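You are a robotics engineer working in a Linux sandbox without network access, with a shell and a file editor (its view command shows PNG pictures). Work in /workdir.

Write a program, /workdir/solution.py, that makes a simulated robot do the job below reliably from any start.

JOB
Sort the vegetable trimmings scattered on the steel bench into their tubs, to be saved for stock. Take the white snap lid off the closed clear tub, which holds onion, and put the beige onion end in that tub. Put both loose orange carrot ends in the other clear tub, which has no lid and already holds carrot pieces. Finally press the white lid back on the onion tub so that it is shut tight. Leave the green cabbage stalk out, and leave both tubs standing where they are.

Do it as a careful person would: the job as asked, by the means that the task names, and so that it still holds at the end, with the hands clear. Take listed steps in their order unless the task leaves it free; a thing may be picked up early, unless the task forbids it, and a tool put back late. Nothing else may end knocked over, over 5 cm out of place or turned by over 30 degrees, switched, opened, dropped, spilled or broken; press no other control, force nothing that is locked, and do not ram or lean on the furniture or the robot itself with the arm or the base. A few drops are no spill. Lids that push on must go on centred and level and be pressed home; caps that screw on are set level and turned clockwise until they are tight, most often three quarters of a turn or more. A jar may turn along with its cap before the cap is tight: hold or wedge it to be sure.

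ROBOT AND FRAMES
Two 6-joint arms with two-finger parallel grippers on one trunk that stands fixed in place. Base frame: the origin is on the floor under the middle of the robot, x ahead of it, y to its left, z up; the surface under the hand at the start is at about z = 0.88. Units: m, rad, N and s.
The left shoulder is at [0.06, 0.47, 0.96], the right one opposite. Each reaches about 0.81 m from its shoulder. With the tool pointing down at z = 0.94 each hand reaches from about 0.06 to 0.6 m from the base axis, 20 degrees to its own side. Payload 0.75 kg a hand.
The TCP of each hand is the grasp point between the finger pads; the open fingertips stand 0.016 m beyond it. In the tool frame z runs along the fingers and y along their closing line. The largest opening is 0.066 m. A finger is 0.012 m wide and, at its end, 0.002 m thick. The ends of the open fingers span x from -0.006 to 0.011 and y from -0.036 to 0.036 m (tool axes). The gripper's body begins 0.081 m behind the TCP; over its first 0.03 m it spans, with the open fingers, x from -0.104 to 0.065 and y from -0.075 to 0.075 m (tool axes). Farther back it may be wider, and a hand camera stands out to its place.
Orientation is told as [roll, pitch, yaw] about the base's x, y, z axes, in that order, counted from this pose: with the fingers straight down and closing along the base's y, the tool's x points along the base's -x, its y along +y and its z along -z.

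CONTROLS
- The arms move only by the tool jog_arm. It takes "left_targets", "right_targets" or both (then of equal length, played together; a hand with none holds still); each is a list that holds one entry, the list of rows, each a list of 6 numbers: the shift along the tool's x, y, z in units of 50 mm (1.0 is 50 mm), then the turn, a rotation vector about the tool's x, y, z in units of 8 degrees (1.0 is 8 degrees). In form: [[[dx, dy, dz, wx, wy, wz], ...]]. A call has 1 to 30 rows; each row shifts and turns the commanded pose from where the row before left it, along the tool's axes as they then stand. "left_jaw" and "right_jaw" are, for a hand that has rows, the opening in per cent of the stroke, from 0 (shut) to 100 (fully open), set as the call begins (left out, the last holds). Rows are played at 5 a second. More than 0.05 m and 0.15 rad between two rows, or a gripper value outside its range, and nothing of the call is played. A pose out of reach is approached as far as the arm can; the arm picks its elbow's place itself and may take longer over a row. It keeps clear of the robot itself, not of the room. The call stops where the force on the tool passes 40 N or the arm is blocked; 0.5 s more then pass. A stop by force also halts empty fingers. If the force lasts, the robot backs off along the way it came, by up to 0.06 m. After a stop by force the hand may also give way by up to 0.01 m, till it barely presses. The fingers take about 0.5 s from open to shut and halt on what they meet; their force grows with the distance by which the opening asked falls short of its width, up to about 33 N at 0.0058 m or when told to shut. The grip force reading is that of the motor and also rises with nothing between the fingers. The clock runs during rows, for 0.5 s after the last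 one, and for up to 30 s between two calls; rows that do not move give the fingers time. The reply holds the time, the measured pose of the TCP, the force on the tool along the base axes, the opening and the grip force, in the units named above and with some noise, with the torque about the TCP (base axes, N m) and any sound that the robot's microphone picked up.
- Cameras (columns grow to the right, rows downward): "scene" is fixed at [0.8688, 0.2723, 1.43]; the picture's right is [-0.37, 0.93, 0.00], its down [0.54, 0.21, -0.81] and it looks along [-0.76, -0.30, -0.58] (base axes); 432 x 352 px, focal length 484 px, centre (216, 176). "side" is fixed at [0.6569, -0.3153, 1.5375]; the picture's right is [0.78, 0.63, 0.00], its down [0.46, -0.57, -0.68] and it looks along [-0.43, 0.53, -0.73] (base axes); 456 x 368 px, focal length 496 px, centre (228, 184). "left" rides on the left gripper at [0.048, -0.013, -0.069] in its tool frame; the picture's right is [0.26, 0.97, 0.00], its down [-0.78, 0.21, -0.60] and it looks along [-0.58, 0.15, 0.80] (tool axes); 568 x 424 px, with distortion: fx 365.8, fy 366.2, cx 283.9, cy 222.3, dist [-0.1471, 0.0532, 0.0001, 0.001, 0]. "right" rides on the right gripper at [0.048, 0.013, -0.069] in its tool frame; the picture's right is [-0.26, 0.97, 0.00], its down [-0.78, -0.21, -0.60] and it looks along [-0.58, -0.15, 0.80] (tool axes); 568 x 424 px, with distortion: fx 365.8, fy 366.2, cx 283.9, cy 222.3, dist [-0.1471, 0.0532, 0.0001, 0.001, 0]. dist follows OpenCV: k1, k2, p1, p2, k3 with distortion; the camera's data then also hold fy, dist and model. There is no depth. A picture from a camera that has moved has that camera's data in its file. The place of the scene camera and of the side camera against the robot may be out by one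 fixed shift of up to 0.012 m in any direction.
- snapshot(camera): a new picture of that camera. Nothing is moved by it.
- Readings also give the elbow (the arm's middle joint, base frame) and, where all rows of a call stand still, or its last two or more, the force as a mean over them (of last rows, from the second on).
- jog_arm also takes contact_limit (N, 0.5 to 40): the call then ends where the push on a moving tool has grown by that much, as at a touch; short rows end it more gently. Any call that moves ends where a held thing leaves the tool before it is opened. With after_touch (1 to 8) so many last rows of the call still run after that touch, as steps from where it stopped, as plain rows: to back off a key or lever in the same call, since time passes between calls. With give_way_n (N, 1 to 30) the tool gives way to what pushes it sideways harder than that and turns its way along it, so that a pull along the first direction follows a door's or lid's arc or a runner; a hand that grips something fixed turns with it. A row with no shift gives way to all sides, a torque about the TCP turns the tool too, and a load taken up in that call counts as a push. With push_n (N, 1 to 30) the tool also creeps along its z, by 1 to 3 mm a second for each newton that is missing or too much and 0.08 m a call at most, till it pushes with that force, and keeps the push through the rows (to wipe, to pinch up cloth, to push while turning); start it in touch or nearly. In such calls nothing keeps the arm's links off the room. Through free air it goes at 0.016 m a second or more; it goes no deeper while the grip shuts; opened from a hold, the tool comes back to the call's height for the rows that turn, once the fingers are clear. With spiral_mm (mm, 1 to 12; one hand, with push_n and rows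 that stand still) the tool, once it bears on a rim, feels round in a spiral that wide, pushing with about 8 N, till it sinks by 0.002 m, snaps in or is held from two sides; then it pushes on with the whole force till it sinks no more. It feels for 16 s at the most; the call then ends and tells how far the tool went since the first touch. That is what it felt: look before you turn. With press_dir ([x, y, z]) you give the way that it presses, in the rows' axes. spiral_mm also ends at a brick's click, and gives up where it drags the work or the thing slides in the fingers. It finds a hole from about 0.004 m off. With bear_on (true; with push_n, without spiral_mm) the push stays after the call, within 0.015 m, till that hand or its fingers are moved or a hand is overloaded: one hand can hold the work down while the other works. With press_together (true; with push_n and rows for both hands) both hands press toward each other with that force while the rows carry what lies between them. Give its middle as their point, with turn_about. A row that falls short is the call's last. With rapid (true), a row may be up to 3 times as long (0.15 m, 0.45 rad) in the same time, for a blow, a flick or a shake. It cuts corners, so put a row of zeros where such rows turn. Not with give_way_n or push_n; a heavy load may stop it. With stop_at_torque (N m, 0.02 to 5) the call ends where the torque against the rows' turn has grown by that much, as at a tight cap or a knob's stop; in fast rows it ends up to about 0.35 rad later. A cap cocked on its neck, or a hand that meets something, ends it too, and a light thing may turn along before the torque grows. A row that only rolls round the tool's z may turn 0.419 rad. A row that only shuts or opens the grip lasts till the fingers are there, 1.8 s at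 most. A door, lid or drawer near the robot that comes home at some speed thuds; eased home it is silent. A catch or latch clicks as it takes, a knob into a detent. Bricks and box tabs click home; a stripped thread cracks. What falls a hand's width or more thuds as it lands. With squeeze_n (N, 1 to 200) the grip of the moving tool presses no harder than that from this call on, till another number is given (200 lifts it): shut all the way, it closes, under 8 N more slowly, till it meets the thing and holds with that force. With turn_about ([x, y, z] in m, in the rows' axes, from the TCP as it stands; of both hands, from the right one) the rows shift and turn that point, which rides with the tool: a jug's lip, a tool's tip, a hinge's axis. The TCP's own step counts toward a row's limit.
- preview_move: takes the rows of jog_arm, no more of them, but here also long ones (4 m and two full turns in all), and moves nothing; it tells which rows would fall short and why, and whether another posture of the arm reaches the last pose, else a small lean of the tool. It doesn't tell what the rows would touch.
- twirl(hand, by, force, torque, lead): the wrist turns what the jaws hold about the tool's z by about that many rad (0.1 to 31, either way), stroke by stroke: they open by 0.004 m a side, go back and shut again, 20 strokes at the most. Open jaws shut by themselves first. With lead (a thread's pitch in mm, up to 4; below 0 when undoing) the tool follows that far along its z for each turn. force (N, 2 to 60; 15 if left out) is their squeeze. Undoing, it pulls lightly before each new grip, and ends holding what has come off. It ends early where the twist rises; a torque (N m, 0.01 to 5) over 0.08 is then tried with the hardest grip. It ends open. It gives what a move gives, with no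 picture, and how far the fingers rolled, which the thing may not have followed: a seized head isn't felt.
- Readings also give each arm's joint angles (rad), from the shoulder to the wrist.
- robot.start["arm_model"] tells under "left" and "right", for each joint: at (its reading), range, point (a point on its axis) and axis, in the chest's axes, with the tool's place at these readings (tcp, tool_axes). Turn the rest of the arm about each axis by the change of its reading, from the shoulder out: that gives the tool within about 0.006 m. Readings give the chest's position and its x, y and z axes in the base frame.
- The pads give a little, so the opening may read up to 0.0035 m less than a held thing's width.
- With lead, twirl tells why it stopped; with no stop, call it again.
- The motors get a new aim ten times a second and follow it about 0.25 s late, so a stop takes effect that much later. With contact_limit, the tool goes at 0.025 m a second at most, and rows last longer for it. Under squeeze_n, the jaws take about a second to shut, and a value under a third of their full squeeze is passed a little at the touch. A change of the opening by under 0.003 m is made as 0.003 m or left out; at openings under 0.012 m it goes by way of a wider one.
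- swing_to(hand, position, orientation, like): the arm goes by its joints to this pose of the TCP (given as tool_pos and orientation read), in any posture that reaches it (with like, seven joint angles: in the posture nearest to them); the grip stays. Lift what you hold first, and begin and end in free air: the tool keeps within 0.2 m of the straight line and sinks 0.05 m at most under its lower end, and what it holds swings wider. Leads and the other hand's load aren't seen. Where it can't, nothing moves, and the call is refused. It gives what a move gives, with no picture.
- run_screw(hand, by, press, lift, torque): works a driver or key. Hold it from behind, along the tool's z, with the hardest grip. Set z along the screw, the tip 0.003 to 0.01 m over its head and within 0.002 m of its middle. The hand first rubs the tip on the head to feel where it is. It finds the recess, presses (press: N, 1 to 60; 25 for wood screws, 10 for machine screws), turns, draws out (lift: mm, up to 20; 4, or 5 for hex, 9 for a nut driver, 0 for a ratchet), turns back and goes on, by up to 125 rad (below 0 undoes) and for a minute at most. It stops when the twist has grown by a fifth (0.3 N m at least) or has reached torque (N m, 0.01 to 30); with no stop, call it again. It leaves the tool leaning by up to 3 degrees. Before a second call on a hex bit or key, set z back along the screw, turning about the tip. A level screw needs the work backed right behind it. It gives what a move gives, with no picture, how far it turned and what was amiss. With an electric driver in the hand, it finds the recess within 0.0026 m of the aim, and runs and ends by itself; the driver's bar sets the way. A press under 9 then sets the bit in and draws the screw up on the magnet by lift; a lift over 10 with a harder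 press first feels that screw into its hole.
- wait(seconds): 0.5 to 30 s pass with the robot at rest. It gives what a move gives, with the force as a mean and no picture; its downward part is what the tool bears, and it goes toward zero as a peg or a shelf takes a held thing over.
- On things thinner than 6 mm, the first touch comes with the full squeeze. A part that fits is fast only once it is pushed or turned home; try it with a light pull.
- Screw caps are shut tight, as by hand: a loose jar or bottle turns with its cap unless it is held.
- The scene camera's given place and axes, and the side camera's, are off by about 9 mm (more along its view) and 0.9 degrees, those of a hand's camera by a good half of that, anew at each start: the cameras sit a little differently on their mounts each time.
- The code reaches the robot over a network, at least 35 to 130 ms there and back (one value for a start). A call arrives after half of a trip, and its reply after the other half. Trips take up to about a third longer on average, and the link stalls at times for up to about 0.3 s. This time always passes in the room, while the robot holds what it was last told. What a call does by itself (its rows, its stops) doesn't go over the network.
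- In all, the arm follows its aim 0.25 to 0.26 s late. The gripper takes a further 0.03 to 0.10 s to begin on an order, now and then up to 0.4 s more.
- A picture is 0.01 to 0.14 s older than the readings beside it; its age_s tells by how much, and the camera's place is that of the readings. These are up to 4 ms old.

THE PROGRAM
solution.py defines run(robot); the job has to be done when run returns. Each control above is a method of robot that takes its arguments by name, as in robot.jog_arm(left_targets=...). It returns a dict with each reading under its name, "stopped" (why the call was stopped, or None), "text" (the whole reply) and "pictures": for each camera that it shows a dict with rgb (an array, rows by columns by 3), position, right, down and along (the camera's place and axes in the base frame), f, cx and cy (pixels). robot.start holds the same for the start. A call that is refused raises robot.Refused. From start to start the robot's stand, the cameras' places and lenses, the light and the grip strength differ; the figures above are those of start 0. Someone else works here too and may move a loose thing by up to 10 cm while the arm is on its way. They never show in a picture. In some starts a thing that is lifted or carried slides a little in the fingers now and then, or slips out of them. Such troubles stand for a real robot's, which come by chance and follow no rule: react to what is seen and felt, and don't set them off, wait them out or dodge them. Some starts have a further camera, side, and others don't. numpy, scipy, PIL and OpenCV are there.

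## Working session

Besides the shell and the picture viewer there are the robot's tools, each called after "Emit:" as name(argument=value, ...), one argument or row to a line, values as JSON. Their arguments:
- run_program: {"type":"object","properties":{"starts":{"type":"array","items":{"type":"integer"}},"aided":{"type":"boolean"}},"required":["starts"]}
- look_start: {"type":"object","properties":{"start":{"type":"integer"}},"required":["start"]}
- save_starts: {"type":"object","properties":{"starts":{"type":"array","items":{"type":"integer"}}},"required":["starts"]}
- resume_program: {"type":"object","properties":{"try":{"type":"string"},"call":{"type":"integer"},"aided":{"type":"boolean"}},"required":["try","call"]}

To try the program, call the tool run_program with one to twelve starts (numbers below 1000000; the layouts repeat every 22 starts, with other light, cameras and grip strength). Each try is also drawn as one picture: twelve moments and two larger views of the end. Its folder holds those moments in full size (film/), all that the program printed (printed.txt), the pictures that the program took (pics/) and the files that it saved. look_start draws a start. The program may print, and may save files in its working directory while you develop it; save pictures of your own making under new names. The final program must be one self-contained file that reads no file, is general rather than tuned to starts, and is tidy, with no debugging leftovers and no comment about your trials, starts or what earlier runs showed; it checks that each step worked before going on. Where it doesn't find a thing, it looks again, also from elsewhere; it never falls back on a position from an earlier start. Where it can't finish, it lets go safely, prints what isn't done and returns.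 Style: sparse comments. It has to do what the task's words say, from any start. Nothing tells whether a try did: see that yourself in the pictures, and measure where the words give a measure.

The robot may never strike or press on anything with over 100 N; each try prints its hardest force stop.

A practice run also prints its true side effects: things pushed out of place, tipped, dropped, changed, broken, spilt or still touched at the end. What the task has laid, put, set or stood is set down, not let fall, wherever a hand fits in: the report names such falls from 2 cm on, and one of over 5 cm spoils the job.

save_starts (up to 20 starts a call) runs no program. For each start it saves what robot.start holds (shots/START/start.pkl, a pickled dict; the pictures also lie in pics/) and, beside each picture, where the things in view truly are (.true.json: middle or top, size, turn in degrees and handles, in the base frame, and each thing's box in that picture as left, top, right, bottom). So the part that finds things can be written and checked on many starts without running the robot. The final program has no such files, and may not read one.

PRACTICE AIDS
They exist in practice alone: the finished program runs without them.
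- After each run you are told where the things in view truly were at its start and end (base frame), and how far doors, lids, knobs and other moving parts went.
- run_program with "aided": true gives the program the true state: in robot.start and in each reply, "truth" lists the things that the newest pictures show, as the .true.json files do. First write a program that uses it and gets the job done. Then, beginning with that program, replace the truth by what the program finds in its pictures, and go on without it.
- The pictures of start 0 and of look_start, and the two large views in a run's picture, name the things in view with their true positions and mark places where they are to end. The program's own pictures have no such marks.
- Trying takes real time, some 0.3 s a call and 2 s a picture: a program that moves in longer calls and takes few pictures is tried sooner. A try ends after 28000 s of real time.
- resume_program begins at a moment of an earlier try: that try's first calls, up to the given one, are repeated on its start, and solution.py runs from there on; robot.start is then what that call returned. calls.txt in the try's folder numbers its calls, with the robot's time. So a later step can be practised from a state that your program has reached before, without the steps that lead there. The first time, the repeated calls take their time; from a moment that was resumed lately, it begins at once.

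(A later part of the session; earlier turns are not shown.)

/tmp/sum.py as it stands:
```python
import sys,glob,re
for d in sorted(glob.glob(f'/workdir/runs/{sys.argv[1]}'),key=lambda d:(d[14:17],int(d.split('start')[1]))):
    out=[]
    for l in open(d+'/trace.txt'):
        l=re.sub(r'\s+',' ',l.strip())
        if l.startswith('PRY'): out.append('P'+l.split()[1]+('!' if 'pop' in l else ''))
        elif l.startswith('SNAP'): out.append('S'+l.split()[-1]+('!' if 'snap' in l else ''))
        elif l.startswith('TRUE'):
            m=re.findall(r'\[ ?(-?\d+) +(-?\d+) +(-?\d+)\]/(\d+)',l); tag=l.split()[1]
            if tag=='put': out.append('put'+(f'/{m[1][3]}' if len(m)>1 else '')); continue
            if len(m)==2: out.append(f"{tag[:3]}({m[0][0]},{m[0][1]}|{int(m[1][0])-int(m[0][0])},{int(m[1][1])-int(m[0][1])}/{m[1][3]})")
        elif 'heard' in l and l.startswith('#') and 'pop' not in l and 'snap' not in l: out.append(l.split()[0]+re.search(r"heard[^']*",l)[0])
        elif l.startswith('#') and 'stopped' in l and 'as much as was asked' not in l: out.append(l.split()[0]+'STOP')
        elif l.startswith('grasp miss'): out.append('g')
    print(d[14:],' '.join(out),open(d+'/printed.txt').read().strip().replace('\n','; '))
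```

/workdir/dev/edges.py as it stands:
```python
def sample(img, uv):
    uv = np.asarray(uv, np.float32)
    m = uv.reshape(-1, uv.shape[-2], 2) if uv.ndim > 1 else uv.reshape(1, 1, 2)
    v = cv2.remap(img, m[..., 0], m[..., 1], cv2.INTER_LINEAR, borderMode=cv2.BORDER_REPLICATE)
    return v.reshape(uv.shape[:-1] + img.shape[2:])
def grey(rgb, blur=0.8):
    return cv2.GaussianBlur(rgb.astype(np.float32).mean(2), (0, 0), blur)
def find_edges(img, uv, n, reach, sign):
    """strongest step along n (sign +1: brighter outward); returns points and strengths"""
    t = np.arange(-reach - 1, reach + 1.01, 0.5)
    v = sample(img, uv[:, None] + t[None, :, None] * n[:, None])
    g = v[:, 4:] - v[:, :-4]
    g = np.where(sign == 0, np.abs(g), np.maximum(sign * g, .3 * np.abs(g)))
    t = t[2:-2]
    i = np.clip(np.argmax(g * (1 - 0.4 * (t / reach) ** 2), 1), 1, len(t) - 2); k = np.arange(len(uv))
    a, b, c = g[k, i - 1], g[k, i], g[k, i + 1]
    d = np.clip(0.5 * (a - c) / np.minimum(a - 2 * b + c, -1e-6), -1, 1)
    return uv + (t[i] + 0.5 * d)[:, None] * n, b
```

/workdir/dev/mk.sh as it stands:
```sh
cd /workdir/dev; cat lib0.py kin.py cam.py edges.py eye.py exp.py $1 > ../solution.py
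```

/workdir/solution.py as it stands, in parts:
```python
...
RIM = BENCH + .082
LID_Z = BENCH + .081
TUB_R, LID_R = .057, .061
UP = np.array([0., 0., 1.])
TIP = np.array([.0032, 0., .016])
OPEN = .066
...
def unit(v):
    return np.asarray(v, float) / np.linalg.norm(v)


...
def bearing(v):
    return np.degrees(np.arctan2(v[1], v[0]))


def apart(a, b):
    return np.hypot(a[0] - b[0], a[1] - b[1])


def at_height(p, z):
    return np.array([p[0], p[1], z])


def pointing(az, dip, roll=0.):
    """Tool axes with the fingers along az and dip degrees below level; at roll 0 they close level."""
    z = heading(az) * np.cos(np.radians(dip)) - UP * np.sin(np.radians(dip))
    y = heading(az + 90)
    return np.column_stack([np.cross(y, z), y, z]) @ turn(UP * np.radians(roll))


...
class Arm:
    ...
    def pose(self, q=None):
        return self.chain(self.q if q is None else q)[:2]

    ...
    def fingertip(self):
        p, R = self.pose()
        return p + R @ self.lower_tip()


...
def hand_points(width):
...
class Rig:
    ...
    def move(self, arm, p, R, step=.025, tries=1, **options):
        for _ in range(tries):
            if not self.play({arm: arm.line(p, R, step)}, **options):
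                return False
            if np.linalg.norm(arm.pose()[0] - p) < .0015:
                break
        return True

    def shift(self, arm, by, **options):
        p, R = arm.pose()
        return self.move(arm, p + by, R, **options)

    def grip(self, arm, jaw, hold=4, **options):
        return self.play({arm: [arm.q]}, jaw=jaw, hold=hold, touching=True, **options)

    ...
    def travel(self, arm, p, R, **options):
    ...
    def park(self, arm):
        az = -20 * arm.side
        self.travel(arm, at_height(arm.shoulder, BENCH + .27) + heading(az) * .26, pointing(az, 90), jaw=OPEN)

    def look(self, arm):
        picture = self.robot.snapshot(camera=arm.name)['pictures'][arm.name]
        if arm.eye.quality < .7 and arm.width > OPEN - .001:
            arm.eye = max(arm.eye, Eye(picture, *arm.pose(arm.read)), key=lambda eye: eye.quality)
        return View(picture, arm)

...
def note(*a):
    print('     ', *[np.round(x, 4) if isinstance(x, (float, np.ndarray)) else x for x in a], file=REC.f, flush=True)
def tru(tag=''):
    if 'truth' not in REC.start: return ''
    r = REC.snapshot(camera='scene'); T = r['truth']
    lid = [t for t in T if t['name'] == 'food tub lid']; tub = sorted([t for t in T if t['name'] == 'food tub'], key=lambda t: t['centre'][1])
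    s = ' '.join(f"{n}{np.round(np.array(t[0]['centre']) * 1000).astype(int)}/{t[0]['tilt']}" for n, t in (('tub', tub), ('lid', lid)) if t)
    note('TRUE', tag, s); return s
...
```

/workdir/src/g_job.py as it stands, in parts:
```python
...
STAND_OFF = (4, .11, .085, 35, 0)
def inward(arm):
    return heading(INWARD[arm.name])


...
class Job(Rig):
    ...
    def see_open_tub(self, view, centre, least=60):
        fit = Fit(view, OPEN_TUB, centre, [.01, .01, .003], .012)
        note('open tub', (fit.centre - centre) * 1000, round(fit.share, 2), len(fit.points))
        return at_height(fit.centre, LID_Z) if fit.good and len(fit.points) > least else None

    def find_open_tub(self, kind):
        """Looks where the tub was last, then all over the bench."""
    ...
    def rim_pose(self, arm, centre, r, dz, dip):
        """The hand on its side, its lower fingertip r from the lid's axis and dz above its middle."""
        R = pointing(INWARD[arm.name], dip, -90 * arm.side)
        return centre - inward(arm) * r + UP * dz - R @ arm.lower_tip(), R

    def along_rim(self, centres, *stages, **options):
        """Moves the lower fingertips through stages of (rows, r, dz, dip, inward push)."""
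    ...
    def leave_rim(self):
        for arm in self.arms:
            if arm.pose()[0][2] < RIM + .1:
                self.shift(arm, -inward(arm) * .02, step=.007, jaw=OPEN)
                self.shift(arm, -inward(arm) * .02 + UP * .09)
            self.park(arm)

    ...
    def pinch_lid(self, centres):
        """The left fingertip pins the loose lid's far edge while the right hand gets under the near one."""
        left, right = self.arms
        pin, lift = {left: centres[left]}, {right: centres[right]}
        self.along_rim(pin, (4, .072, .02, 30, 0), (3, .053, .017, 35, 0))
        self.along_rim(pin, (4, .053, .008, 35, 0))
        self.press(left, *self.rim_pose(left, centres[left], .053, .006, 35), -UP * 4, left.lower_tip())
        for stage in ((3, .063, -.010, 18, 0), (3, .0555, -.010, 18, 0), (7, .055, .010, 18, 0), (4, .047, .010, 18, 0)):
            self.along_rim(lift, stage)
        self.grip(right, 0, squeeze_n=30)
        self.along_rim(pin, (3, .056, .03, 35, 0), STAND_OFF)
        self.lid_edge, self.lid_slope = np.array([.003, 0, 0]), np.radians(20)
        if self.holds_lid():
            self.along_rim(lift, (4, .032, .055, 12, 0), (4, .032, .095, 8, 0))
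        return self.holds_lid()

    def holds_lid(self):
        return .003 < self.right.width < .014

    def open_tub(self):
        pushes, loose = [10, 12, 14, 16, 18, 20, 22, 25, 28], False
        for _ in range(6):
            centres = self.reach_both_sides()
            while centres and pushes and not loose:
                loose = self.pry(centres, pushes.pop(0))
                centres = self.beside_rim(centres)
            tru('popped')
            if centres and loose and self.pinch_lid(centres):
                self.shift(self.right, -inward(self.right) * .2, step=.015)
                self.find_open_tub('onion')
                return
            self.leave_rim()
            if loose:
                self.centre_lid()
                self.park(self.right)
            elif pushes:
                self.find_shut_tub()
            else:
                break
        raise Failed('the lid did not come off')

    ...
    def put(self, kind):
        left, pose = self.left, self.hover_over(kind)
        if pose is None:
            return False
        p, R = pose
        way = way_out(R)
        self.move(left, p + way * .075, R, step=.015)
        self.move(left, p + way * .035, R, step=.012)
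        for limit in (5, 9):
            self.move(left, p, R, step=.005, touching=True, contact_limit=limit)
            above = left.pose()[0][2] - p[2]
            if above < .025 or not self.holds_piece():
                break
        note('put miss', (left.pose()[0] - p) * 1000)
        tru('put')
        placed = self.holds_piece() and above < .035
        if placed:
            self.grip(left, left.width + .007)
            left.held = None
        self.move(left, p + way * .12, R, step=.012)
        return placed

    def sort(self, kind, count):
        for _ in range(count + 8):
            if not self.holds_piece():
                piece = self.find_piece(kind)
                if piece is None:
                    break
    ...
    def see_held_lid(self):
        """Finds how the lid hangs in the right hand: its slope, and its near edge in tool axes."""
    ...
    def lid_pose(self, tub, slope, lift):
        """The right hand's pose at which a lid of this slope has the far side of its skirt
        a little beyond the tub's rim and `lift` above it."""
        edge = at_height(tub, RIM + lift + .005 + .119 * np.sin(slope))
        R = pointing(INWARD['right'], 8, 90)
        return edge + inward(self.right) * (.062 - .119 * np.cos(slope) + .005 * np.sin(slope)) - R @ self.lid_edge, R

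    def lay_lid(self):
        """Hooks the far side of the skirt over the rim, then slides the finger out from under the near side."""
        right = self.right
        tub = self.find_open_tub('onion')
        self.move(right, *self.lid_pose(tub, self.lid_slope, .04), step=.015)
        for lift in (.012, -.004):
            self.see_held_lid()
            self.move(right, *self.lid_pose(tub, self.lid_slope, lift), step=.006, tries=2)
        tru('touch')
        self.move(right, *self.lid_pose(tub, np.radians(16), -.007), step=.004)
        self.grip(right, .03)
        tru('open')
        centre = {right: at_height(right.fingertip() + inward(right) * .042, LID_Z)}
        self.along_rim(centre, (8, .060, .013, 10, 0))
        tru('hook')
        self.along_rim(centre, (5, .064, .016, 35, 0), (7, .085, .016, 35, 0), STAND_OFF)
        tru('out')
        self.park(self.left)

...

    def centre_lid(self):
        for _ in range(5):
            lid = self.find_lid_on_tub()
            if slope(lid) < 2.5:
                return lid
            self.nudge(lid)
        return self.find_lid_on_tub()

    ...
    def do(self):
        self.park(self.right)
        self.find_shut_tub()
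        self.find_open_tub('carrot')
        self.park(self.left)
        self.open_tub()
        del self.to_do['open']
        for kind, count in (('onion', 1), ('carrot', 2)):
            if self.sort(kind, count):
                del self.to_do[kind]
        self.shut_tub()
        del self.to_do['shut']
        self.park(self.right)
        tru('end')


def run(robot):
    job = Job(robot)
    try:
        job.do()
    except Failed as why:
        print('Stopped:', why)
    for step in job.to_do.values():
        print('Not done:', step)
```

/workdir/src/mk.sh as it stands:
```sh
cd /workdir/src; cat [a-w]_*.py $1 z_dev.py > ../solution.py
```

```bash
cd /workdir; for d in 031_start1 031_start2 032_start10 032_start11 032_start12 032_start13 032_start14 032_start15 032_start16 032_start17; do echo "== $d"; python3 /tmp/tr.py $d 0 999 full | grep -E 'lay_lid|TRUE (touch|open|hook|out)|rim \((8,0.06)|held lid' | tail -11 | sed -E 's/ right n=[0-9]+//; s/<lay_lid//; s/ w=.*//; s/0\././g' | grep -vE '^#[0-9]+ along' | tr -d '\n' | tr -s ' '; echo; done
```

```text
== 031_start1
#154 move p=[.425,-.0866,1.0111] F=[2.2,1.7,6.3]#155 move p=[.4246,-.0865,1.0103] F=[4.4,.3,6.2] TRUE touch tub[403 -33 921]/0 lid[399 -24 979]/22#157 move p=[.425,-.0881,1.0042] F=[2.4,2.0,8.1]#158 grip p=[.4249,-.0882,1.0014] F=[.2,.5,4.4] TRUE open tub[403 -33 921]/0 lid[399 -25 970]/11 rim (8,.06,.013,10,0) [([59.9,3. ,1.2])] TRUE hook tub[402 -41 921]/0 lid[402 -41 968]/8 TRUE out tub[402 -44 921]/0 lid[403 -44 962]/0
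== 031_start2
#140 move p=[.4071,-.0216,1.0044] F=[2.3,1.6,5.6]#141 move p=[.4077,-.0232,1.0014] F=[11.8,8.0,-3.6] TRUE touch tub[392 22 921]/0 lid[389 32 979]/21#143 move p=[.4082,-.0242,.9981] F=[-1.5,1.2,5.5]#144 grip p=[.4082,-.0243,.998] F=[.9,.8,.4] TRUE open tub[392 22 921]/0 lid[390 31 972]/13 rim (8,.06,.013,10,0) [([59.6,-.8,8.9])] TRUE hook tub[392 19 921]/0 lid[392 19 968]/8 TRUE out tub[392 17 921]/0 lid[392 18 962]/0
== 032_start10
 held lid [3.2 -2.9 -2.2] [-2.2 .4] .88 53#143 move p=[.4119,-.0693,1.0123] F=[2.8,3.0,5.3] TRUE touch tub[395 -22 921]/0 lid[392 -12 980]/23#145 move p=[.4118,-.0726,1.0039] F=[1.4,3.0,6.6]#146 grip p=[.4125,-.0743,1.0009] F=[-.5,1.2,4.1] TRUE open tub[395 -22 921]/0 lid[392 -15 970]/10 rim (8,.06,.013,10,0) [([61. ,1.2,6.6])] TRUE hook tub[395 -30 921]/0 lid[395 -31 967]/6 TRUE out tub[396 -33 921]/0 lid[395 -33 962]/0
== 032_start11
 held lid [-.8 -1.1 -5.7] [-22.4 -4.2] .62 36#139 move p=[.4036,-.0156,1.0036] F=[4.4,2.8,5.3] TRUE touch tub[403 23 921]/0 lid[400 35 985]/23#141 move p=[.4065,-.0217,.9927] F=[2.9,5.5,6.7]#142 grip p=[.4066,-.0218,.9927] F=[2.6,2.0,1.5] TRUE open tub[403 23 921]/0 lid[404 30 972]/13 rim (8,.06,.013,10,0) [([61.1,.9,5.9])] TRUE hook tub[404 18 921]/0 lid[405 17 967]/5 TRUE out tub[404 17 921]/0 lid[405 17 962]/0
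== 032_start12
 held lid [4.9 -1.7 .3] [-13. .4] .85 53#147 move p=[.4507,-.0714,.9821] F=[1.4,1.5,5.4] TRUE touch tub[445 -24 921]/0 lid[441 -17 974]/15#149 move p=[.4509,-.0681,.9822] F=[-2.7,-2.3,-7.3]#150 grip p=[.451,-.0678,.9825] F=[1.1,-.5,-7.7] TRUE open tub[444 -24 921]/0 lid[441 -14 969]/10 rim (8,.06,.013,10,0) [([59.4,-.8,11. ])] TRUE hook tub[445 -30 921]/0 lid[445 -30 969]/8 TRUE out tub[446 -36 921]/0 lid[446 -36 962]/0
== 032_start13
#209 move p=[.412,-.0818,.9851] F=[.3,1.5,4.5]#210 move p=[.4142,-.081,.9875] F=[-14.0,-5.9,2.3] TRUE touch tub[399 -26 921]/0 lid[398 -19 976]/12#212 move p=[.4121,-.0776,.9946] F=[.7,-.4,-8.6]#213 grip p=[.4121,-.0771,.9961] F=[1.9,.0,-8.4] TRUE open tub[399 -26 921]/0 lid[396 -17 972]/14 rim (8,.06,.013,10,0) [([59.6,.1,14.4])] TRUE hook tub[399 -26 921]/0 lid[397 -17 965]/6 TRUE out tub[399 -26 921]/0 lid[397 -17 965]/6
== 032_start14
 held lid [4.8 -.4 -.9] [-23.4 -5. ] .75 47#148 move p=[.4271,-.0245,1.0145] F=[1.5,1.4,4.6] TRUE touch tub[406 25 921]/0 lid[404 37 985]/24#150 move p=[.4296,-.0307,1.0002] F=[.7,2.5,6.0]#151 grip p=[.429,-.0316,.9959] F=[1.1,.8,2.9] TRUE open tub[406 24 921]/0 lid[406 31 970]/10 rim (8,.06,.013,10,0) [([6.2,-.7,6.9])] TRUE hook tub[406 24 921]/0 lid[406 24 968]/7 TRUE out tub[406 24 921]/0 lid[406 24 962]/0
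== 032_start15
 held lid [2.2 4.1 -1.2] [-19.9 -5.2] .78 46#125 move p=[.4505,-.0638,.9969] F=[.5,1.6,4.6] TRUE touch tub[450 -26 921]/0 lid[448 -17 981]/23#127 move p=[.4503,-.0668,.9903] F=[4.3,5.0,6.2]#128 grip p=[.4505,-.0679,.9864] F=[3.0,2.2,3.4] TRUE open tub[450 -27 921]/0 lid[448 -19 971]/12 rim (8,.06,.013,10,0) [([62. ,.1,11. ])] TRUE hook tub[450 -33 921]/0 lid[450 -34 970]/9 TRUE out tub[450 -36 921]/0 lid[451 -34 965]/3
== 032_start16
#133 move p=[.4324,-.0814,1.0137] F=[2.4,3.9,6.9]#134 move p=[.4335,-.0818,1.0123] F=[-14.2,-6.1,2.8] TRUE touch tub[402 -26 921]/0 lid[401 -18 978]/20#136 move p=[.4341,-.0827,1.0092] F=[3.3,3.1,7.1]#137 grip p=[.4337,-.0834,1.0059] F=[1.2,2.0,4.6] TRUE open tub[402 -26 921]/0 lid[401 -20 969]/10 rim (8,.06,.013,10,0) [([59.4,-.3,4.2])] TRUE hook tub[403 -30 922]/1 lid[403 -32 967]/5 TRUE out tub[404 -31 921]/0 lid[404 -31 962]/0
== 032_start17
#158 move p=[.4174,-.0207,1.0048] F=[-.1,.4,4.1]#159 move p=[.4181,-.0209,1.004] F=[1.8,1.4,4.6] TRUE touch tub[404 25 921]/0 lid[400 35 983]/24#161 move p=[.4248,-.0258,.9909] F=[.4,1.9,7.2]#162 grip p=[.4249,-.0279,.9859] F=[-.5,.6,4.0] TRUE open tub[407 23 921]/0 lid[408 31 968]/9 rim (8,.06,.013,10,0) [([62.5,1.6,3.8])] TRUE hook tub[408 12 930]/13 lid[410 10 976]/6 TRUE out tub[414 6 921]/0 lid[416 14 965]/5
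```

```bash
cd /workdir/src; python3 - <<'E'
s=open('g_job.py').read()
a=s.index("    def lay_lid(self):"); b=s.index("    def centre_lid(self):")
s=s[:a]+'''    def lay_lid(self, tub):
        """Hooks the far side of the skirt over the rim, then slides the finger out from under the near side."""
        right = self.right
        self.move(right, *self.lid_pose(tub, self.lid_slope, .04), step=.015)
        self.see_held_lid()
        self.move(right, *self.lid_pose(tub, self.lid_slope, .012), step=.006)
        self.see_held_lid()
        self.move(right, *self.lid_pose(tub, self.lid_slope, .004), step=.004)
        self.move(right, *self.lid_pose(tub, self.lid_slope, -.004), step=.004, touching=True)
        tru('touch')
        self.move(right, *self.lid_pose(tub, min(self.lid_slope, np.radians(16)), -.007), step=.004, touching=True)
        self.grip(right, .03)
        tru('open')
        centre = at_height(right.fingertip() + inward(right) * .042, LID_Z)
        for r, dz in ((.046, .019), (.053, .017), (.060, .015)):
            self.move(right, *self.rim_pose(right, centre, r, dz, 10), step=.003)
            note('pull', (right.fingertip() - centre) * 1000)
        tru('hook')
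        self.along_rim({right: centre}, (5, .064, .016, 35, 0), (7, .085, .016, 35, 0), STAND_OFF)
        tru('out')
        self.park(self.left)

    def nudge(self, lid):
        """Pushes the lid's low, overhanging side toward the middle, till the skirt drops over the rim."""
        outward = unit([lid.tilt[1], -lid.tilt[0], 0])
        arm = min(self.arms, key=lambda arm: apart(arm.shoulder, lid.centre + outward * .08))
        R = pointing(bearing(lid.centre - arm.shoulder), 52)
        points = (hand_points(0) - TIP) @ R.T
        lead = -(points[points[:, 2] < .012] @ outward).min()
        p = at_height(lid.centre, RIM - .007) + outward * (LID_R + lead) - R @ TIP
        if arm is self.left:
            self.park(self.right)
        self.travel(arm, p + outward * .015 + UP * .06, R, jaw=0)
        self.move(arm, p + outward * .015, R, step=.012)
        self.move(arm, p + outward * .004, R, step=.004)
        self.move(arm, p - outward * .009, R, step=.003)
        note('nudge', arm.name, outward, (arm.pose()[0] - p) * 1000)
        self.move(arm, p + outward * .008, R, step=.004)
        self.shift(arm, UP * .07)
        tru('nudged')
        if arm is self.left:
            self.park(arm)

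'''+s[b:]
s=s.replace("""        if self.holds_lid():
            self.lay_lid()
        for _ in range(4):""","""        if self.holds_lid():
            self.lay_lid(self.find_open_tub('onion'))
        for _ in range(4):""")
s=s.replace("""        self.move(left, p + way * .12, R, step=.012)
        return placed
""","""        self.move(left, p + way * .12, R, step=.012)
        return placed and self.stood_still(kind)

    def stood_still(self, kind):
        tub = self.tubs[kind]
        seen = self.see_open_tub(self.look(self.left), tub, least=45)
        return apart(self.find_open_tub(kind) if seen is None else seen, tub) < .025
""")
s=s.replace("""        self.park(self.right)
        tru('end')
""","""        tru('end')

    def clear_hands(self):
        \"\"\"Sets down whatever is still held and takes both hands away.\"\"\"
        def return_lid():
            if self.holds_lid():
                self.lay_lid(self.tubs['onion'])

        for step in (self.set_down_piece, return_lid, self.leave_rim):
            try:
                step()
            except (Failed, self.robot.Refused) as why:
                print('While letting go:', why)
""")
s=s.replace("""    except Failed as why:
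        print('Stopped:', why)
""","""    except (Failed, robot.Refused) as why:
        print('Stopped:', why)
    job.clear_hands()
""")
s=s.replace("""            if arm.pose()[0][2] < RIM + .1:
                self.shift(arm, -inward(arm) * .02, step=.007, jaw=OPEN)""","""            if arm.pose()[0][2] < RIM + .06:
                self.shift(arm, -inward(arm) * .02, step=.007, jaw=OPEN)""")
open('g_job.py','w').write(s)
E
sh mk.sh; python3 -c "import ast;ast.parse(open('/workdir/solution.py').read())"
```

```text
(no output)
```

Emit:
run_program(
  starts=[100,101,102,103,104,105,106,107,108,109],
)

```text
start 100: the program ran to its end; ended at 327 s after 176 calls; force stops 0; side effects: none; picture: runs/033_start100/film.png
truly, at the start (base frame, m): food tub middle [0.45, -0.02, 0.921], turned 90.0 degrees; onion end middle [0.349, 0.059, 0.89], turned 90.0 degrees; carrot end middle [0.352, 0.153, 0.889], turned 91.0 degrees; food tub middle [0.45, 0.24, 0.921], turned 90.0 degrees; carrot end middle [0.455, 0.11, 0.888], turned 91.0 degrees; food tub lid middle [0.45, -0.02, 0.961], turned 90.0 degrees; ramekin middle [0.41, -0.16, 0.9], turned 90.0 degrees; peeled onion half middle [0.424, -0.02, 0.895], turned 90.0 degrees; peeled onion half middle [0.463, -0.043, 0.895], turned 90.0 degrees; old carrot piece middle [0.437, 0.238, 0.892], turned 101.0 degrees; peeled onion half middle [0.463, 0.002, 0.895], turned 90.0 degrees; old carrot piece middle [0.469, 0.246, 0.893], turned 101.0 degrees; cabbage stalk middle [0.371, 0.36, 0.89], turned 90.0 degrees; table spoon middle [0.623, 0.25, 0.885], turned -179.0 degrees; fork middle [0.627, 0.205, 0.885], turned 178.0 degrees
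truly, at the end (base frame, m): food tub middle [0.446, -0.04, 0.921], turned 89.0 degrees; onion end middle [0.447, -0.039, 0.909], turned 171.0 degrees; carrot end middle [0.459, 0.227, 0.904], turned 81.0 degrees; food tub middle [0.451, 0.246, 0.921], turned 89.0 degrees; carrot end middle [0.454, 0.27, 0.894], turned 123.0 degrees; cabbage stalk middle [0.371, 0.36, 0.89], turned 90.0 degrees; old carrot piece middle [0.436, 0.242, 0.892], turned 105.0 degrees; old carrot piece middle [0.48, 0.247, 0.894], turned 89.0 degrees; ramekin middle [0.41, -0.16, 0.9], turned 90.0 degrees; sponge middle [0.59, 0.44, 0.896]; table spoon middle [0.621, 0.34, 0.885], turned -177.0 degrees; table spoon middle [0.623, 0.25, 0.885], turned -179.0 degrees; food tub lid middle [0.446, -0.04, 0.961], turned 91.0 degrees; fork middle [0.637, 0.295, 0.885], turned -177.0 degrees; fork middle [0.627, 0.205, 0.885], turned 178.0 degrees; peeled onion half middle [0.459, -0.06, 0.895], turned 88.0 degrees

start 101: the program ran to its end; ended at 269 s after 149 calls; force stops 0; side effects: none; picture: runs/033_start101/film.png
truly, at the start (base frame, m): food tub middle [0.4, -0.02, 0.921], turned 90.0 degrees; onion end middle [0.299, 0.059, 0.89], turned 90.0 degrees; carrot end middle [0.302, 0.153, 0.889], turned 91.0 degrees; food tub middle [0.4, 0.24, 0.921], turned 90.0 degrees; carrot end middle [0.405, 0.11, 0.888], turned 91.0 degrees; food tub lid middle [0.4, -0.02, 0.961], turned 90.0 degrees; peeled onion half middle [0.374, -0.02, 0.895], turned 90.0 degrees; old carrot piece middle [0.387, 0.238, 0.892], turned 101.0 degrees; ramekin middle [0.36, -0.16, 0.9], turned 90.0 degrees; peeled onion half middle [0.413, -0.043, 0.895], turned 90.0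 degrees; old carrot piece middle [0.419, 0.246, 0.893], turned 101.0 degrees; peeled onion half middle [0.413, 0.002, 0.895], turned 90.0 degrees; cabbage stalk middle [0.321, 0.36, 0.89], turned 90.0 degrees; table spoon middle [0.573, 0.25, 0.885], turned -179.0 degrees; fork middle [0.577, 0.205, 0.885], turned 178.0 degrees; table spoon middle [0.571, 0.34, 0.885], turned -177.0 degrees
truly, at the end (base frame, m): food tub middle [0.403, -0.035, 0.921], turned 88.0 degrees; onion end middle [0.407, -0.039, 0.909], turned 159.0 degrees; carrot end middle [0.408, 0.22, 0.899], turned 92.0 degrees; food tub middle [0.4, 0.239, 0.921], turned 92.0 degrees; carrot end middle [0.401, 0.26, 0.894], turned 107.0 degrees; cabbage stalk middle [0.321, 0.36, 0.89], turned 90.0 degrees; old carrot piece middle [0.381, 0.233, 0.892], turned 112.0 degrees; old carrot piece middle [0.43, 0.245, 0.893], turned 105.0 degrees; sponge middle [0.54, 0.44, 0.896]; ramekin middle [0.36, -0.16, 0.9], turned 90.0 degrees; table spoon middle [0.571, 0.34, 0.885], turned -177.0 degrees; table spoon middle [0.573, 0.25, 0.885], turned -179.0 degrees; fork middle [0.587, 0.295, 0.885], turned -177.0 degrees; fork middle [0.577, 0.205, 0.885], turned 178.0 degrees; food tub lid middle [0.403, -0.035, 0.961], turned 90.0 degrees; dinner plate middle [0.6, -0.26, 0.892], turned 90.0 degrees

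start 102: the program ran to its end; ended at 296 s after 170 calls; force stops 0; side effects: none; picture: runs/033_start102/film.png
truly, at the start (base frame, m): food tub middle [0.4, 0.03, 0.921], turned 90.0 degrees; onion end middle [0.299, 0.109, 0.89], turned 90.0 degrees; carrot end middle [0.302, 0.203, 0.889], turned 91.0 degrees; food tub middle [0.4, 0.29, 0.921], turned 90.0 degrees; carrot end middle [0.405, 0.16, 0.888], turned 91.0 degrees; old carrot piece middle [0.387, 0.288, 0.892], turned 101.0 degrees; food tub lid middle [0.4, 0.03, 0.961], turned 90.0 degrees; old carrot piece middle [0.419, 0.296, 0.893], turned 101.0 degrees; cabbage stalk middle [0.321, 0.41, 0.89], turned 90.0 degrees; peeled onion half middle [0.374, 0.03, 0.895], turned 90.0 degrees; table spoon middle [0.573, 0.3, 0.885], turned -179.0 degrees; fork middle [0.577, 0.255, 0.885], turned 178.0 degrees; table spoon middle [0.571, 0.39, 0.885], turned -177.0 degrees; fork middle [0.587, 0.345, 0.885], turned -177.0 degrees; ramekin middle [0.36, -0.11, 0.9], turned 90.0 degrees
truly, at the end (base frame, m): food tub middle [0.4, 0.015, 0.921], turned 87.0 degrees; onion end middle [0.424, 0.008, 0.903], turned 147.0 degrees; carrot end middle [0.406, 0.267, 0.907], turned 83.0 degrees; food tub middle [0.402, 0.29, 0.921], turned 90.0 degrees; carrot end middle [0.402, 0.313, 0.898], turned 115.0 degrees; cabbage stalk middle [0.321, 0.41, 0.89], turned 90.0 degrees; old carrot piece middle [0.388, 0.287, 0.892], turned 102.0 degrees; old carrot piece middle [0.419, 0.296, 0.893], turned 91.0 degrees; sponge middle [0.54, 0.49, 0.896]; table spoon middle [0.571, 0.39, 0.885], turned -177.0 degrees; table spoon middle [0.573, 0.3, 0.885], turned -179.0 degrees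; ramekin middle [0.36, -0.11, 0.9], turned 90.0 degrees; fork middle [0.587, 0.345, 0.885], turned -177.0 degrees; fork middle [0.577, 0.255, 0.885], turned 178.0 degrees; food tub lid middle [0.4, 0.015, 0.961], turned 91.0 degrees; dinner plate middle [0.6, -0.21, 0.892], turned 90.0 degrees

start 103: the program ran to its end; ended at 308 s after 171 calls; force stops 0; side effects: none; picture: runs/033_start103/film.png
truly, at the start (base frame, m): food tub middle [0.45, -0.02, 0.921], turned 90.0 degrees; onion end middle [0.349, 0.059, 0.89], turned 90.0 degrees; carrot end middle [0.352, 0.153, 0.889], turned 91.0 degrees; food tub middle [0.45, 0.24, 0.921], turned 90.0 degrees; carrot end middle [0.455, 0.11, 0.888], turned 91.0 degrees; food tub lid middle [0.45, -0.02, 0.961], turned 90.0 degrees; old carrot piece middle [0.437, 0.238, 0.892], turned 101.0 degrees; ramekin middle [0.41, -0.16, 0.9], turned 90.0 degrees; peeled onion half middle [0.424, -0.02, 0.895], turned 90.0 degrees; old carrot piece middle [0.469, 0.246, 0.893], turned 101.0 degrees; cabbage stalk middle [0.371, 0.36, 0.89], turned 90.0 degrees; peeled onion half middle [0.463, 0.002, 0.895], turned 90.0 degrees; table spoon middle [0.623, 0.25, 0.885], turned -179.0 degrees; fork middle [0.627, 0.205, 0.885], turned 178.0 degrees; table spoon middle [0.621, 0.34, 0.885], turned -177.0 degrees; fork middle [0.637, 0.295, 0.885], turned -177.0 degrees
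truly, at the end (base frame, m): food tub middle [0.45, -0.045, 0.921], turned 86.0 degrees; onion end middle [0.452, -0.048, 0.908], turned 143.0 degrees; carrot end middle [0.456, 0.238, 0.912], turned 67.0 degrees; food tub middle [0.45, 0.24, 0.921], turned 90.0 degrees; carrot end middle [0.452, 0.274, 0.897], turned 171.0 degrees; cabbage stalk middle [0.371, 0.36, 0.89], turned 90.0 degrees; old carrot piece middle [0.437, 0.238, 0.892], turned 100.0 degrees; old carrot piece middle [0.466, 0.246, 0.893], turned 96.0 degrees; ramekin middle [0.41, -0.16, 0.9], turned 90.0 degrees; sponge middle [0.59, 0.44, 0.896]; table spoon middle [0.621, 0.34, 0.885], turned -177.0 degrees; table spoon middle [0.623, 0.25, 0.885], turned -179.0 degrees; food tub lid middle [0.45, -0.045, 0.961], turned 87.0 degrees; fork middle [0.637, 0.295, 0.885], turned -177.0 degrees; peeled onion half middle [0.46, -0.07, 0.895], turned 90.0 degrees; fork middle [0.627, 0.205, 0.885], turned 178.0 degrees

start 104: the program ran to its end; ended at 273 s after 149 calls; force stops 0; side effects: none; picture: runs/033_start104/film.png
truly, at the start (base frame, m): food tub middle [0.4, -0.02, 0.921], turned 90.0 degrees; onion end middle [0.299, 0.059, 0.89], turned 90.0 degrees; carrot end middle [0.302, 0.153, 0.889], turned 91.0 degrees; food tub middle [0.4, 0.24, 0.921], turned 90.0 degrees; carrot end middle [0.405, 0.11, 0.888], turned 91.0 degrees; food tub lid middle [0.4, -0.02, 0.961], turned 90.0 degrees; ramekin middle [0.36, -0.16, 0.9], turned 90.0 degrees; peeled onion half middle [0.374, -0.02, 0.895], turned 90.0 degrees; peeled onion half middle [0.413, -0.043, 0.895], turned 90.0 degrees; peeled onion half middle [0.413, 0.002, 0.895], turned 90.0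 degrees; old carrot piece middle [0.387, 0.238, 0.892], turned 101.0 degrees; old carrot piece middle [0.419, 0.246, 0.893], turned 101.0 degrees; cabbage stalk middle [0.321, 0.36, 0.89], turned 90.0 degrees; fork middle [0.577, 0.205, 0.885], turned 178.0 degrees; table spoon middle [0.573, 0.25, 0.885], turned -179.0 degrees; dinner plate middle [0.6, -0.26, 0.892], turned 90.0 degrees
truly, at the end (base frame, m): food tub middle [0.4, -0.042, 0.921], turned 87.0 degrees; onion end middle [0.384, -0.072, 0.902], turned 145.0 degrees; carrot end middle [0.409, 0.238, 0.915], turned 80.0 degrees; food tub middle [0.399, 0.242, 0.921], turned 90.0 degrees; carrot end middle [0.399, 0.266, 0.894], turned 125.0 degrees; cabbage stalk middle [0.321, 0.36, 0.89], turned 90.0 degrees; old carrot piece middle [0.385, 0.238, 0.892], turned 108.0 degrees; old carrot piece middle [0.425, 0.243, 0.893], turned 91.0 degrees; ramekin middle [0.36, -0.16, 0.9], turned 90.0 degrees; sponge middle [0.54, 0.44, 0.896]; table spoon middle [0.571, 0.34, 0.885], turned -177.0 degrees; table spoon middle [0.573, 0.25, 0.885], turned -179.0 degrees; fork middle [0.587, 0.295, 0.885], turned -177.0 degrees; food tub lid middle [0.4, -0.042, 0.961], turned 88.0 degrees; fork middle [0.577, 0.205, 0.885], turned 178.0 degrees; dinner plate middle [0.6, -0.26, 0.892], turned 90.0 degrees

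start 105: the program ran to its end; ended at 277 s after 154 calls; force stops 0; side effects: none; picture: runs/033_start105/film.png
truly, at the start (base frame, m): food tub middle [0.4, 0.03, 0.921], turned 90.0 degrees; onion end middle [0.299, 0.109, 0.89], turned 90.0 degrees; carrot end middle [0.302, 0.203, 0.889], turned 91.0 degrees; food tub middle [0.4, 0.29, 0.921], turned 90.0 degrees; carrot end middle [0.405, 0.16, 0.888], turned 91.0 degrees; old carrot piece middle [0.387, 0.288, 0.892], turned 101.0 degrees; old carrot piece middle [0.419, 0.296, 0.893], turned 101.0 degrees; cabbage stalk middle [0.321, 0.41, 0.89], turned 90.0 degrees; food tub lid middle [0.4, 0.03, 0.961], turned 90.0 degrees; peeled onion half middle [0.413, 0.052, 0.895], turned 90.0 degrees; table spoon middle [0.573, 0.3, 0.885], turned -179.0 degrees; peeled onion half middle [0.374, 0.03, 0.895], turned 90.0 degrees; fork middle [0.577, 0.255, 0.885], turned 178.0 degrees; table spoon middle [0.571, 0.39, 0.885], turned -177.0 degrees; fork middle [0.587, 0.345, 0.885], turned -177.0 degrees; peeled onion half middle [0.413, 0.007, 0.895], turned 90.0 degrees
truly, at the end (base frame, m): food tub middle [0.401, 0.013, 0.921], turned 89.0 degrees; onion end middle [0.421, 0.005, 0.91], turned 148.0 degrees; carrot end middle [0.413, 0.314, 0.907], turned 107.0 degrees; food tub middle [0.4, 0.29, 0.921], turned 90.0 degrees; carrot end middle [0.398, 0.29, 0.907], turned 109.0 degrees; cabbage stalk middle [0.321, 0.41, 0.89], turned 90.0 degrees; old carrot piece middle [0.385, 0.287, 0.892], turned 97.0 degrees; old carrot piece middle [0.415, 0.296, 0.893], turned 93.0 degrees; sponge middle [0.54, 0.49, 0.896]; table spoon middle [0.571, 0.39, 0.885], turned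 -177.0 degrees; table spoon middle [0.573, 0.3, 0.885], turned -179.0 degrees; ramekin middle [0.36, -0.11, 0.9], turned 90.0 degrees; fork middle [0.587, 0.345, 0.885], turned -177.0 degrees; fork middle [0.577, 0.255, 0.885], turned 178.0 degrees; food tub lid middle [0.401, 0.013, 0.961], turned 90.0 degrees; dinner plate middle [0.6, -0.21, 0.892], turned 90.0 degrees

start 106: the program ran to its end; ended at 337 s after 180 calls; force stops 0; side effects: onion tub was pushed out of place; picture: runs/033_start106/film.png
truly, at the start (base frame, m): food tub middle [0.45, -0.02, 0.921], turned 90.0 degrees; onion end middle [0.349, 0.059, 0.89], turned 90.0 degrees; carrot end middle [0.352, 0.153, 0.889], turned 91.0 degrees; food tub middle [0.45, 0.24, 0.921], turned 90.0 degrees; carrot end middle [0.455, 0.11, 0.888], turned 91.0 degrees; food tub lid middle [0.45, -0.02, 0.961], turned 90.0 degrees; ramekin middle [0.41, -0.16, 0.9], turned 90.0 degrees; peeled onion half middle [0.424, -0.02, 0.895], turned 90.0 degrees; peeled onion half middle [0.463, -0.043, 0.895], turned 90.0 degrees; peeled onion half middle [0.463, 0.002, 0.895], turned 90.0 degrees; old carrot piece middle [0.437, 0.238, 0.892], turned 101.0 degrees; old carrot piece middle [0.469, 0.246, 0.893], turned 101.0 degrees; cabbage stalk middle [0.371, 0.36, 0.89], turned 90.0 degrees
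truly, at the end (base frame, m): food tub middle [0.46, -0.071, 0.921], turned 90.0 degrees; onion end middle [0.461, -0.075, 0.908], turned 154.0 degrees; carrot end middle [0.446, 0.255, 0.908], turned 69.0 degrees; food tub middle [0.45, 0.24, 0.921], turned 90.0 degrees; carrot end middle [0.458, 0.219, 0.898], turned 96.0 degrees; cabbage stalk middle [0.371, 0.36, 0.89], turned 90.0 degrees; old carrot piece middle [0.436, 0.238, 0.892], turned 98.0 degrees; old carrot piece middle [0.472, 0.248, 0.893], turned 103.0 degrees; ramekin middle [0.41, -0.16, 0.9], turned 90.0 degrees; sponge middle [0.59, 0.44, 0.896]; table spoon middle [0.621, 0.34, 0.885], turned -177.0 degrees; food tub lid middle [0.46, -0.071, 0.961], turned 90.0 degrees; table spoon middle [0.623, 0.25, 0.885], turned -179.0 degrees; fork middle [0.637, 0.295, 0.885], turned -177.0 degrees; peeled onion half middle [0.471, -0.095, 0.895], turned 93.0 degrees; peeled onion half middle [0.433, -0.072, 0.895], turned 104.0 degrees

start 107: the program ran to its end; ended at 302 s after 159 calls; force stops 0; side effects: none; picture: runs/033_start107/film.png
truly, at the start (base frame, m): food tub middle [0.4, -0.02, 0.921], turned 90.0 degrees; onion end middle [0.299, 0.059, 0.89], turned 90.0 degrees; carrot end middle [0.302, 0.153, 0.889], turned 91.0 degrees; food tub middle [0.4, 0.24, 0.921], turned 90.0 degrees; carrot end middle [0.405, 0.11, 0.888], turned 91.0 degrees; food tub lid middle [0.4, -0.02, 0.961], turned 90.0 degrees; old carrot piece middle [0.387, 0.238, 0.892], turned 101.0 degrees; ramekin middle [0.36, -0.16, 0.9], turned 90.0 degrees; peeled onion half middle [0.374, -0.02, 0.895], turned 90.0 degrees; old carrot piece middle [0.419, 0.246, 0.893],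 turned 101.0 degrees; peeled onion half middle [0.413, 0.002, 0.895], turned 90.0 degrees; cabbage stalk middle [0.321, 0.36, 0.89], turned 90.0 degrees; table spoon middle [0.573, 0.25, 0.885], turned -179.0 degrees; fork middle [0.577, 0.205, 0.885], turned 178.0 degrees; table spoon middle [0.571, 0.34, 0.885], turned -177.0 degrees; fork middle [0.587, 0.295, 0.885], turned -177.0 degrees
truly, at the end (base frame, m): food tub middle [0.401, -0.025, 0.921], turned 88.0 degrees; onion end middle [0.403, -0.026, 0.912], turned 137.0 degrees; carrot end middle [0.408, 0.219, 0.899], turned 78.0 degrees; food tub middle [0.4, 0.241, 0.921], turned 90.0 degrees; carrot end middle [0.408, 0.262, 0.894], turned 101.0 degrees; cabbage stalk middle [0.321, 0.36, 0.89], turned 90.0 degrees; old carrot piece middle [0.386, 0.238, 0.892], turned 101.0 degrees; old carrot piece middle [0.432, 0.243, 0.894], turned 94.0 degrees; sponge middle [0.54, 0.44, 0.896]; ramekin middle [0.36, -0.16, 0.9], turned 90.0 degrees; table spoon middle [0.571, 0.34, 0.885], turned -177.0 degrees; table spoon middle [0.573, 0.25, 0.885], turned -179.0 degrees; fork middle [0.587, 0.295, 0.885], turned -177.0 degrees; fork middle [0.577, 0.205, 0.885], turned 178.0 degrees; food tub lid middle [0.401, -0.025, 0.961], turned 88.0 degrees; dinner plate middle [0.6, -0.26, 0.892], turned 90.0 degrees

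start 108: the program ran to its end; ended at 313 s after 174 calls; force stops 0; side effects: none; picture: runs/033_start108/film.png
truly, at the start (base frame, m): food tub middle [0.4, 0.03, 0.921], turned 90.0 degrees; onion end middle [0.299, 0.109, 0.89], turned 90.0 degrees; carrot end middle [0.302, 0.203, 0.889], turned 91.0 degrees; food tub middle [0.4, 0.29, 0.921], turned 90.0 degrees; carrot end middle [0.405, 0.16, 0.888], turned 91.0 degrees; old carrot piece middle [0.387, 0.288, 0.892], turned 101.0 degrees; food tub lid middle [0.4, 0.03, 0.961], turned 90.0 degrees; old carrot piece middle [0.419, 0.296, 0.893], turned 101.0 degrees; cabbage stalk middle [0.321, 0.41, 0.89], turned 90.0 degrees; peeled onion half middle [0.374, 0.03, 0.895], turned 90.0 degrees; peeled onion half middle [0.413, 0.007, 0.895], turned 90.0 degrees; table spoon middle [0.573, 0.3, 0.885], turned -179.0 degrees; fork middle [0.577, 0.255, 0.885], turned 178.0 degrees; table spoon middle [0.571, 0.39, 0.885], turned -177.0 degrees; fork middle [0.587, 0.345, 0.885], turned -177.0 degrees; ramekin middle [0.36, -0.11, 0.9], turned 90.0 degrees
truly, at the end (base frame, m): food tub middle [0.395, 0.023, 0.921], turned 88.0 degrees; onion end middle [0.417, 0.022, 0.908], turned -23.0 degrees; carrot end middle [0.404, 0.27, 0.899], turned 75.0 degrees; food tub middle [0.399, 0.291, 0.921], turned 91.0 degrees; carrot end middle [0.399, 0.311, 0.896], turned 108.0 degrees; cabbage stalk middle [0.321, 0.41, 0.89], turned 90.0 degrees; old carrot piece middle [0.378, 0.285, 0.892], turned 115.0 degrees; sponge middle [0.54, 0.49, 0.896]; table spoon middle [0.571, 0.39, 0.885], turned -177.0 degrees; table spoon middle [0.573, 0.3, 0.885], turned -179.0 degrees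; fork middle [0.587, 0.345, 0.885], turned -177.0 degrees; ramekin middle [0.36, -0.11, 0.9], turned 90.0 degrees; fork middle [0.577, 0.255, 0.885], turned 178.0 degrees; food tub lid middle [0.395, 0.023, 0.961], turned 83.0 degrees; dinner plate middle [0.6, -0.21, 0.892], turned 90.0 degrees; peeled onion half middle [0.408, 0.046, 0.895], turned 85.0 degrees

start 109: the program ran to its end; ended at 295 s after 169 calls; force stops 0; side effects: none; picture: runs/033_start109/film.png
truly, at the start (base frame, m): food tub middle [0.45, -0.02, 0.921], turned 90.0 degrees; onion end middle [0.349, 0.059, 0.89], turned 90.0 degrees; carrot end middle [0.352, 0.153, 0.889], turned 91.0 degrees; food tub middle [0.45, 0.24, 0.921], turned 90.0 degrees; carrot end middle [0.455, 0.11, 0.888], turned 91.0 degrees; food tub lid middle [0.45, -0.02, 0.961], turned 90.0 degrees; ramekin middle [0.41, -0.16, 0.9], turned 90.0 degrees; peeled onion half middle [0.424, -0.02, 0.895], turned 90.0 degrees; old carrot piece middle [0.437, 0.238, 0.892], turned 101.0 degrees; peeled onion half middle [0.463, 0.002, 0.895], turned 90.0 degrees; old carrot piece middle [0.469, 0.246, 0.893], turned 101.0 degrees; cabbage stalk middle [0.371, 0.36, 0.89], turned 90.0 degrees; table spoon middle [0.623, 0.25, 0.885], turned -179.0 degrees; fork middle [0.627, 0.205, 0.885], turned 178.0 degrees
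truly, at the end (base frame, m): food tub middle [0.451, -0.037, 0.921], turned 86.0 degrees; onion end middle [0.454, -0.041, 0.908], turned 146.0 degrees; carrot end middle [0.444, 0.259, 0.897], turned 88.0 degrees; food tub middle [0.45, 0.239, 0.921], turned 91.0 degrees; carrot end middle [0.455, 0.221, 0.896], turned 103.0 degrees; cabbage stalk middle [0.371, 0.36, 0.89], turned 90.0 degrees; old carrot piece middle [0.427, 0.237, 0.892], turned 114.0 degrees; old carrot piece middle [0.47, 0.25, 0.893], turned 103.0 degrees; ramekin middle [0.41, -0.16, 0.9], turned 90.0 degrees; table spoon middle [0.621, 0.34, 0.885], turned -177.0 degrees; table spoon middle [0.623, 0.25, 0.885], turned -179.0 degrees; fork middle [0.637, 0.295, 0.885], turned -177.0 degrees; food tub lid middle [0.451, -0.037, 0.961], turned 89.0 degrees; fork middle [0.627, 0.205, 0.885], turned 178.0 degrees; peeled onion half middle [0.461, -0.062, 0.895], turned 93.0 degrees; peeled onion half middle [0.425, -0.04, 0.895], turned 91.0 degrees
```

```bash
cd /workdir; python3 /tmp/sum.py '033*'; python3 /tmp/tr.py 033_start106 36 250 | grep -v 'pic $' | grep -vE 'plan|miss|pieces|rim \((3|4),0.0(63|56|72)' | cut -c1-170
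```

```text
033_start100 P10 P12! g g #102STOP g #111STOP g g S12! 
033_start101 P10! g g g S9! 
033_start102 P10 P12 P14! g g g S18! 
033_start103 P10! g g #93STOP g g S15! 
033_start104 P10! g g g S18! 
033_start105 P10! g g g S18! 
033_start106 P10 P12! g g g S21! 
033_start107 P10! g g g S15! 
033_start108 P10 P12! g g g S15! 
033_start109 P10 P12 P14! g g g S18! 
    side [0.4 -0.3 -0.1] [0.1 0.4] 0.9 77
    near [(([1.5,-1.2,0.3]),(0.96),([0.2,0.3])),(([0.7,-0.2,0. ]),(0.91),([0.2,0.4]))]
    rim (3,0.054,0.001,8,10) [([54.1,0.4,-5.4]),([53.2,0.9,-3.2])]
    rim (4,0.055,-0.009,8,0) [([55.6,0.3,-8. ]),([53.9,1.7,-9. ])]
    PRY 10 0.0537
    near [(([-1.1,-1.8,-0.3]),(1.0),([0.3,0.3])),(([-2.2,-2.9,-0.1]),(0.95),([-0.2,0.5]))]
    rim (3,0.054,0.001,8,12) [([55.1,-1.5,-3.3]),([52.8,-0.9,-5.9])]
#54 along_rim<pry left n=12 p=[0.4261,0.0344,0.9749] F=[1.2,-2.4,5.1] w=0.0659 right n=12 p=[0.4654,-0.0881,0.9917] F=[3.2,2.5,5.4] w=0.0659 t=103.3  ['heard: pop']
    rim (4,0.055,-0.009,8,0) [([56.4,0.1,-7.6]),([53.6,1.7,-9. ])]
    PRY 12 0.0539 heard: pop
    near [(([3.8,0.4,1.3]),(0.95),([0.1,0.4])),(([4.8,1.7,1.1]),(0.95),([0.5,1. ]))]
    rim (3,0.053,0.017,35,0) [([51.3,-0.3,16.3])]
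    rim (4,0.053,0.008,35,0) [([52.4,0.8,8.1])]
    rim (3,0.0555,-0.01,18,0) [([55.3,0.6,-11.9])]
    rim (7,0.055,0.01,18,0) [([54.6,1.7,3.9])]
    rim (4,0.047,0.01,18,0) [([48.3,-0.1,6.5])]
    rim (4,0.11,0.085,35,0) [([109.9,4.1,80.7])]
    rim (4,0.032,0.095,8,0) [([34.5,-0. ,89. ])]
    open tub [-0.1144 -2.6403 0.7925] 0.81 129
    open tub [-0.16 0.1429 0.5018] 0.92 55
#84 move<put left n=7 p=[0.4511,-0.0269,0.9733] F=[8.7,-12.0,3.3] w=0.0326 t=161.9 stopped in row 2 (left hand): the force on the tool changed by as much as was asked; th
#85 move<put left n=7 p=[0.4509,-0.0258,0.9711] F=[-6.1,9.0,-5.3] w=0.0326 t=163.3 stopped in row 2 (left hand): the force on the tool changed by as much as was asked; th
    open tub [0.2128 -0.7297 0.3503] 0.83 60
    open tub [4.054 -0.4057 -0.8668] 0.94 65
    open tub [-0.2898 1.4094 -1.3241] 0.89 82
    open tub [-0.4194 1.387 -0.6176] 0.98 64
    open tub [1.0367 -0.0268 -1.2035] 0.93 83
    open tub [0.0331 0.7255 0.3367] 0.78 121
    held lid [2.5 0.1 1. ] [-21. -4.3] 0.86 57
    held lid [4. -0.3 0.5] [-20.8 -4.1] 0.91 61
    pull [9.9403 -46.2025 15.2051]
    pull [7.6339 -51.3054 15.2105]
    pull [10.3839 -58.7411 14.8122]
    rim (4,0.11,0.085,35,0) [([111.6,-1.2,89.8])]
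    lid [(([5.7,-31. ,1.9]),([-4.9,-0.9]),(0.94)),(([6. ,-31.1,3.3]),([-4.9,-0.9]),(0.84))]
    nudge left [-0.1808 0.9835 0. ] [1.0263 -8.164 -2.1851]
    lid [(([2. ,-6.5,3.3]),([-4.9,-1.3]),(0.94)),(([1.2,-5.3,3.6]),([-4.9,-1. ]),(0.76))]
    nudge left [-0.223 0.9748 0. ] [2.346 -9.1804 0.4049]
    lid [(([1.4,-8.7,0.2]),([0.7,-0.5]),(0.95)),(([0.6,-7. ,0.7]),([0.5,-0.1]),(0.82))]
#176 press<press_lid right n=2 p=[0.4565,-0.0762,0.9807] F=[0.4,1.6,22.3] w=0.0 t=330.7  ['heard: snap']
    SNAP heard: snap 21
```

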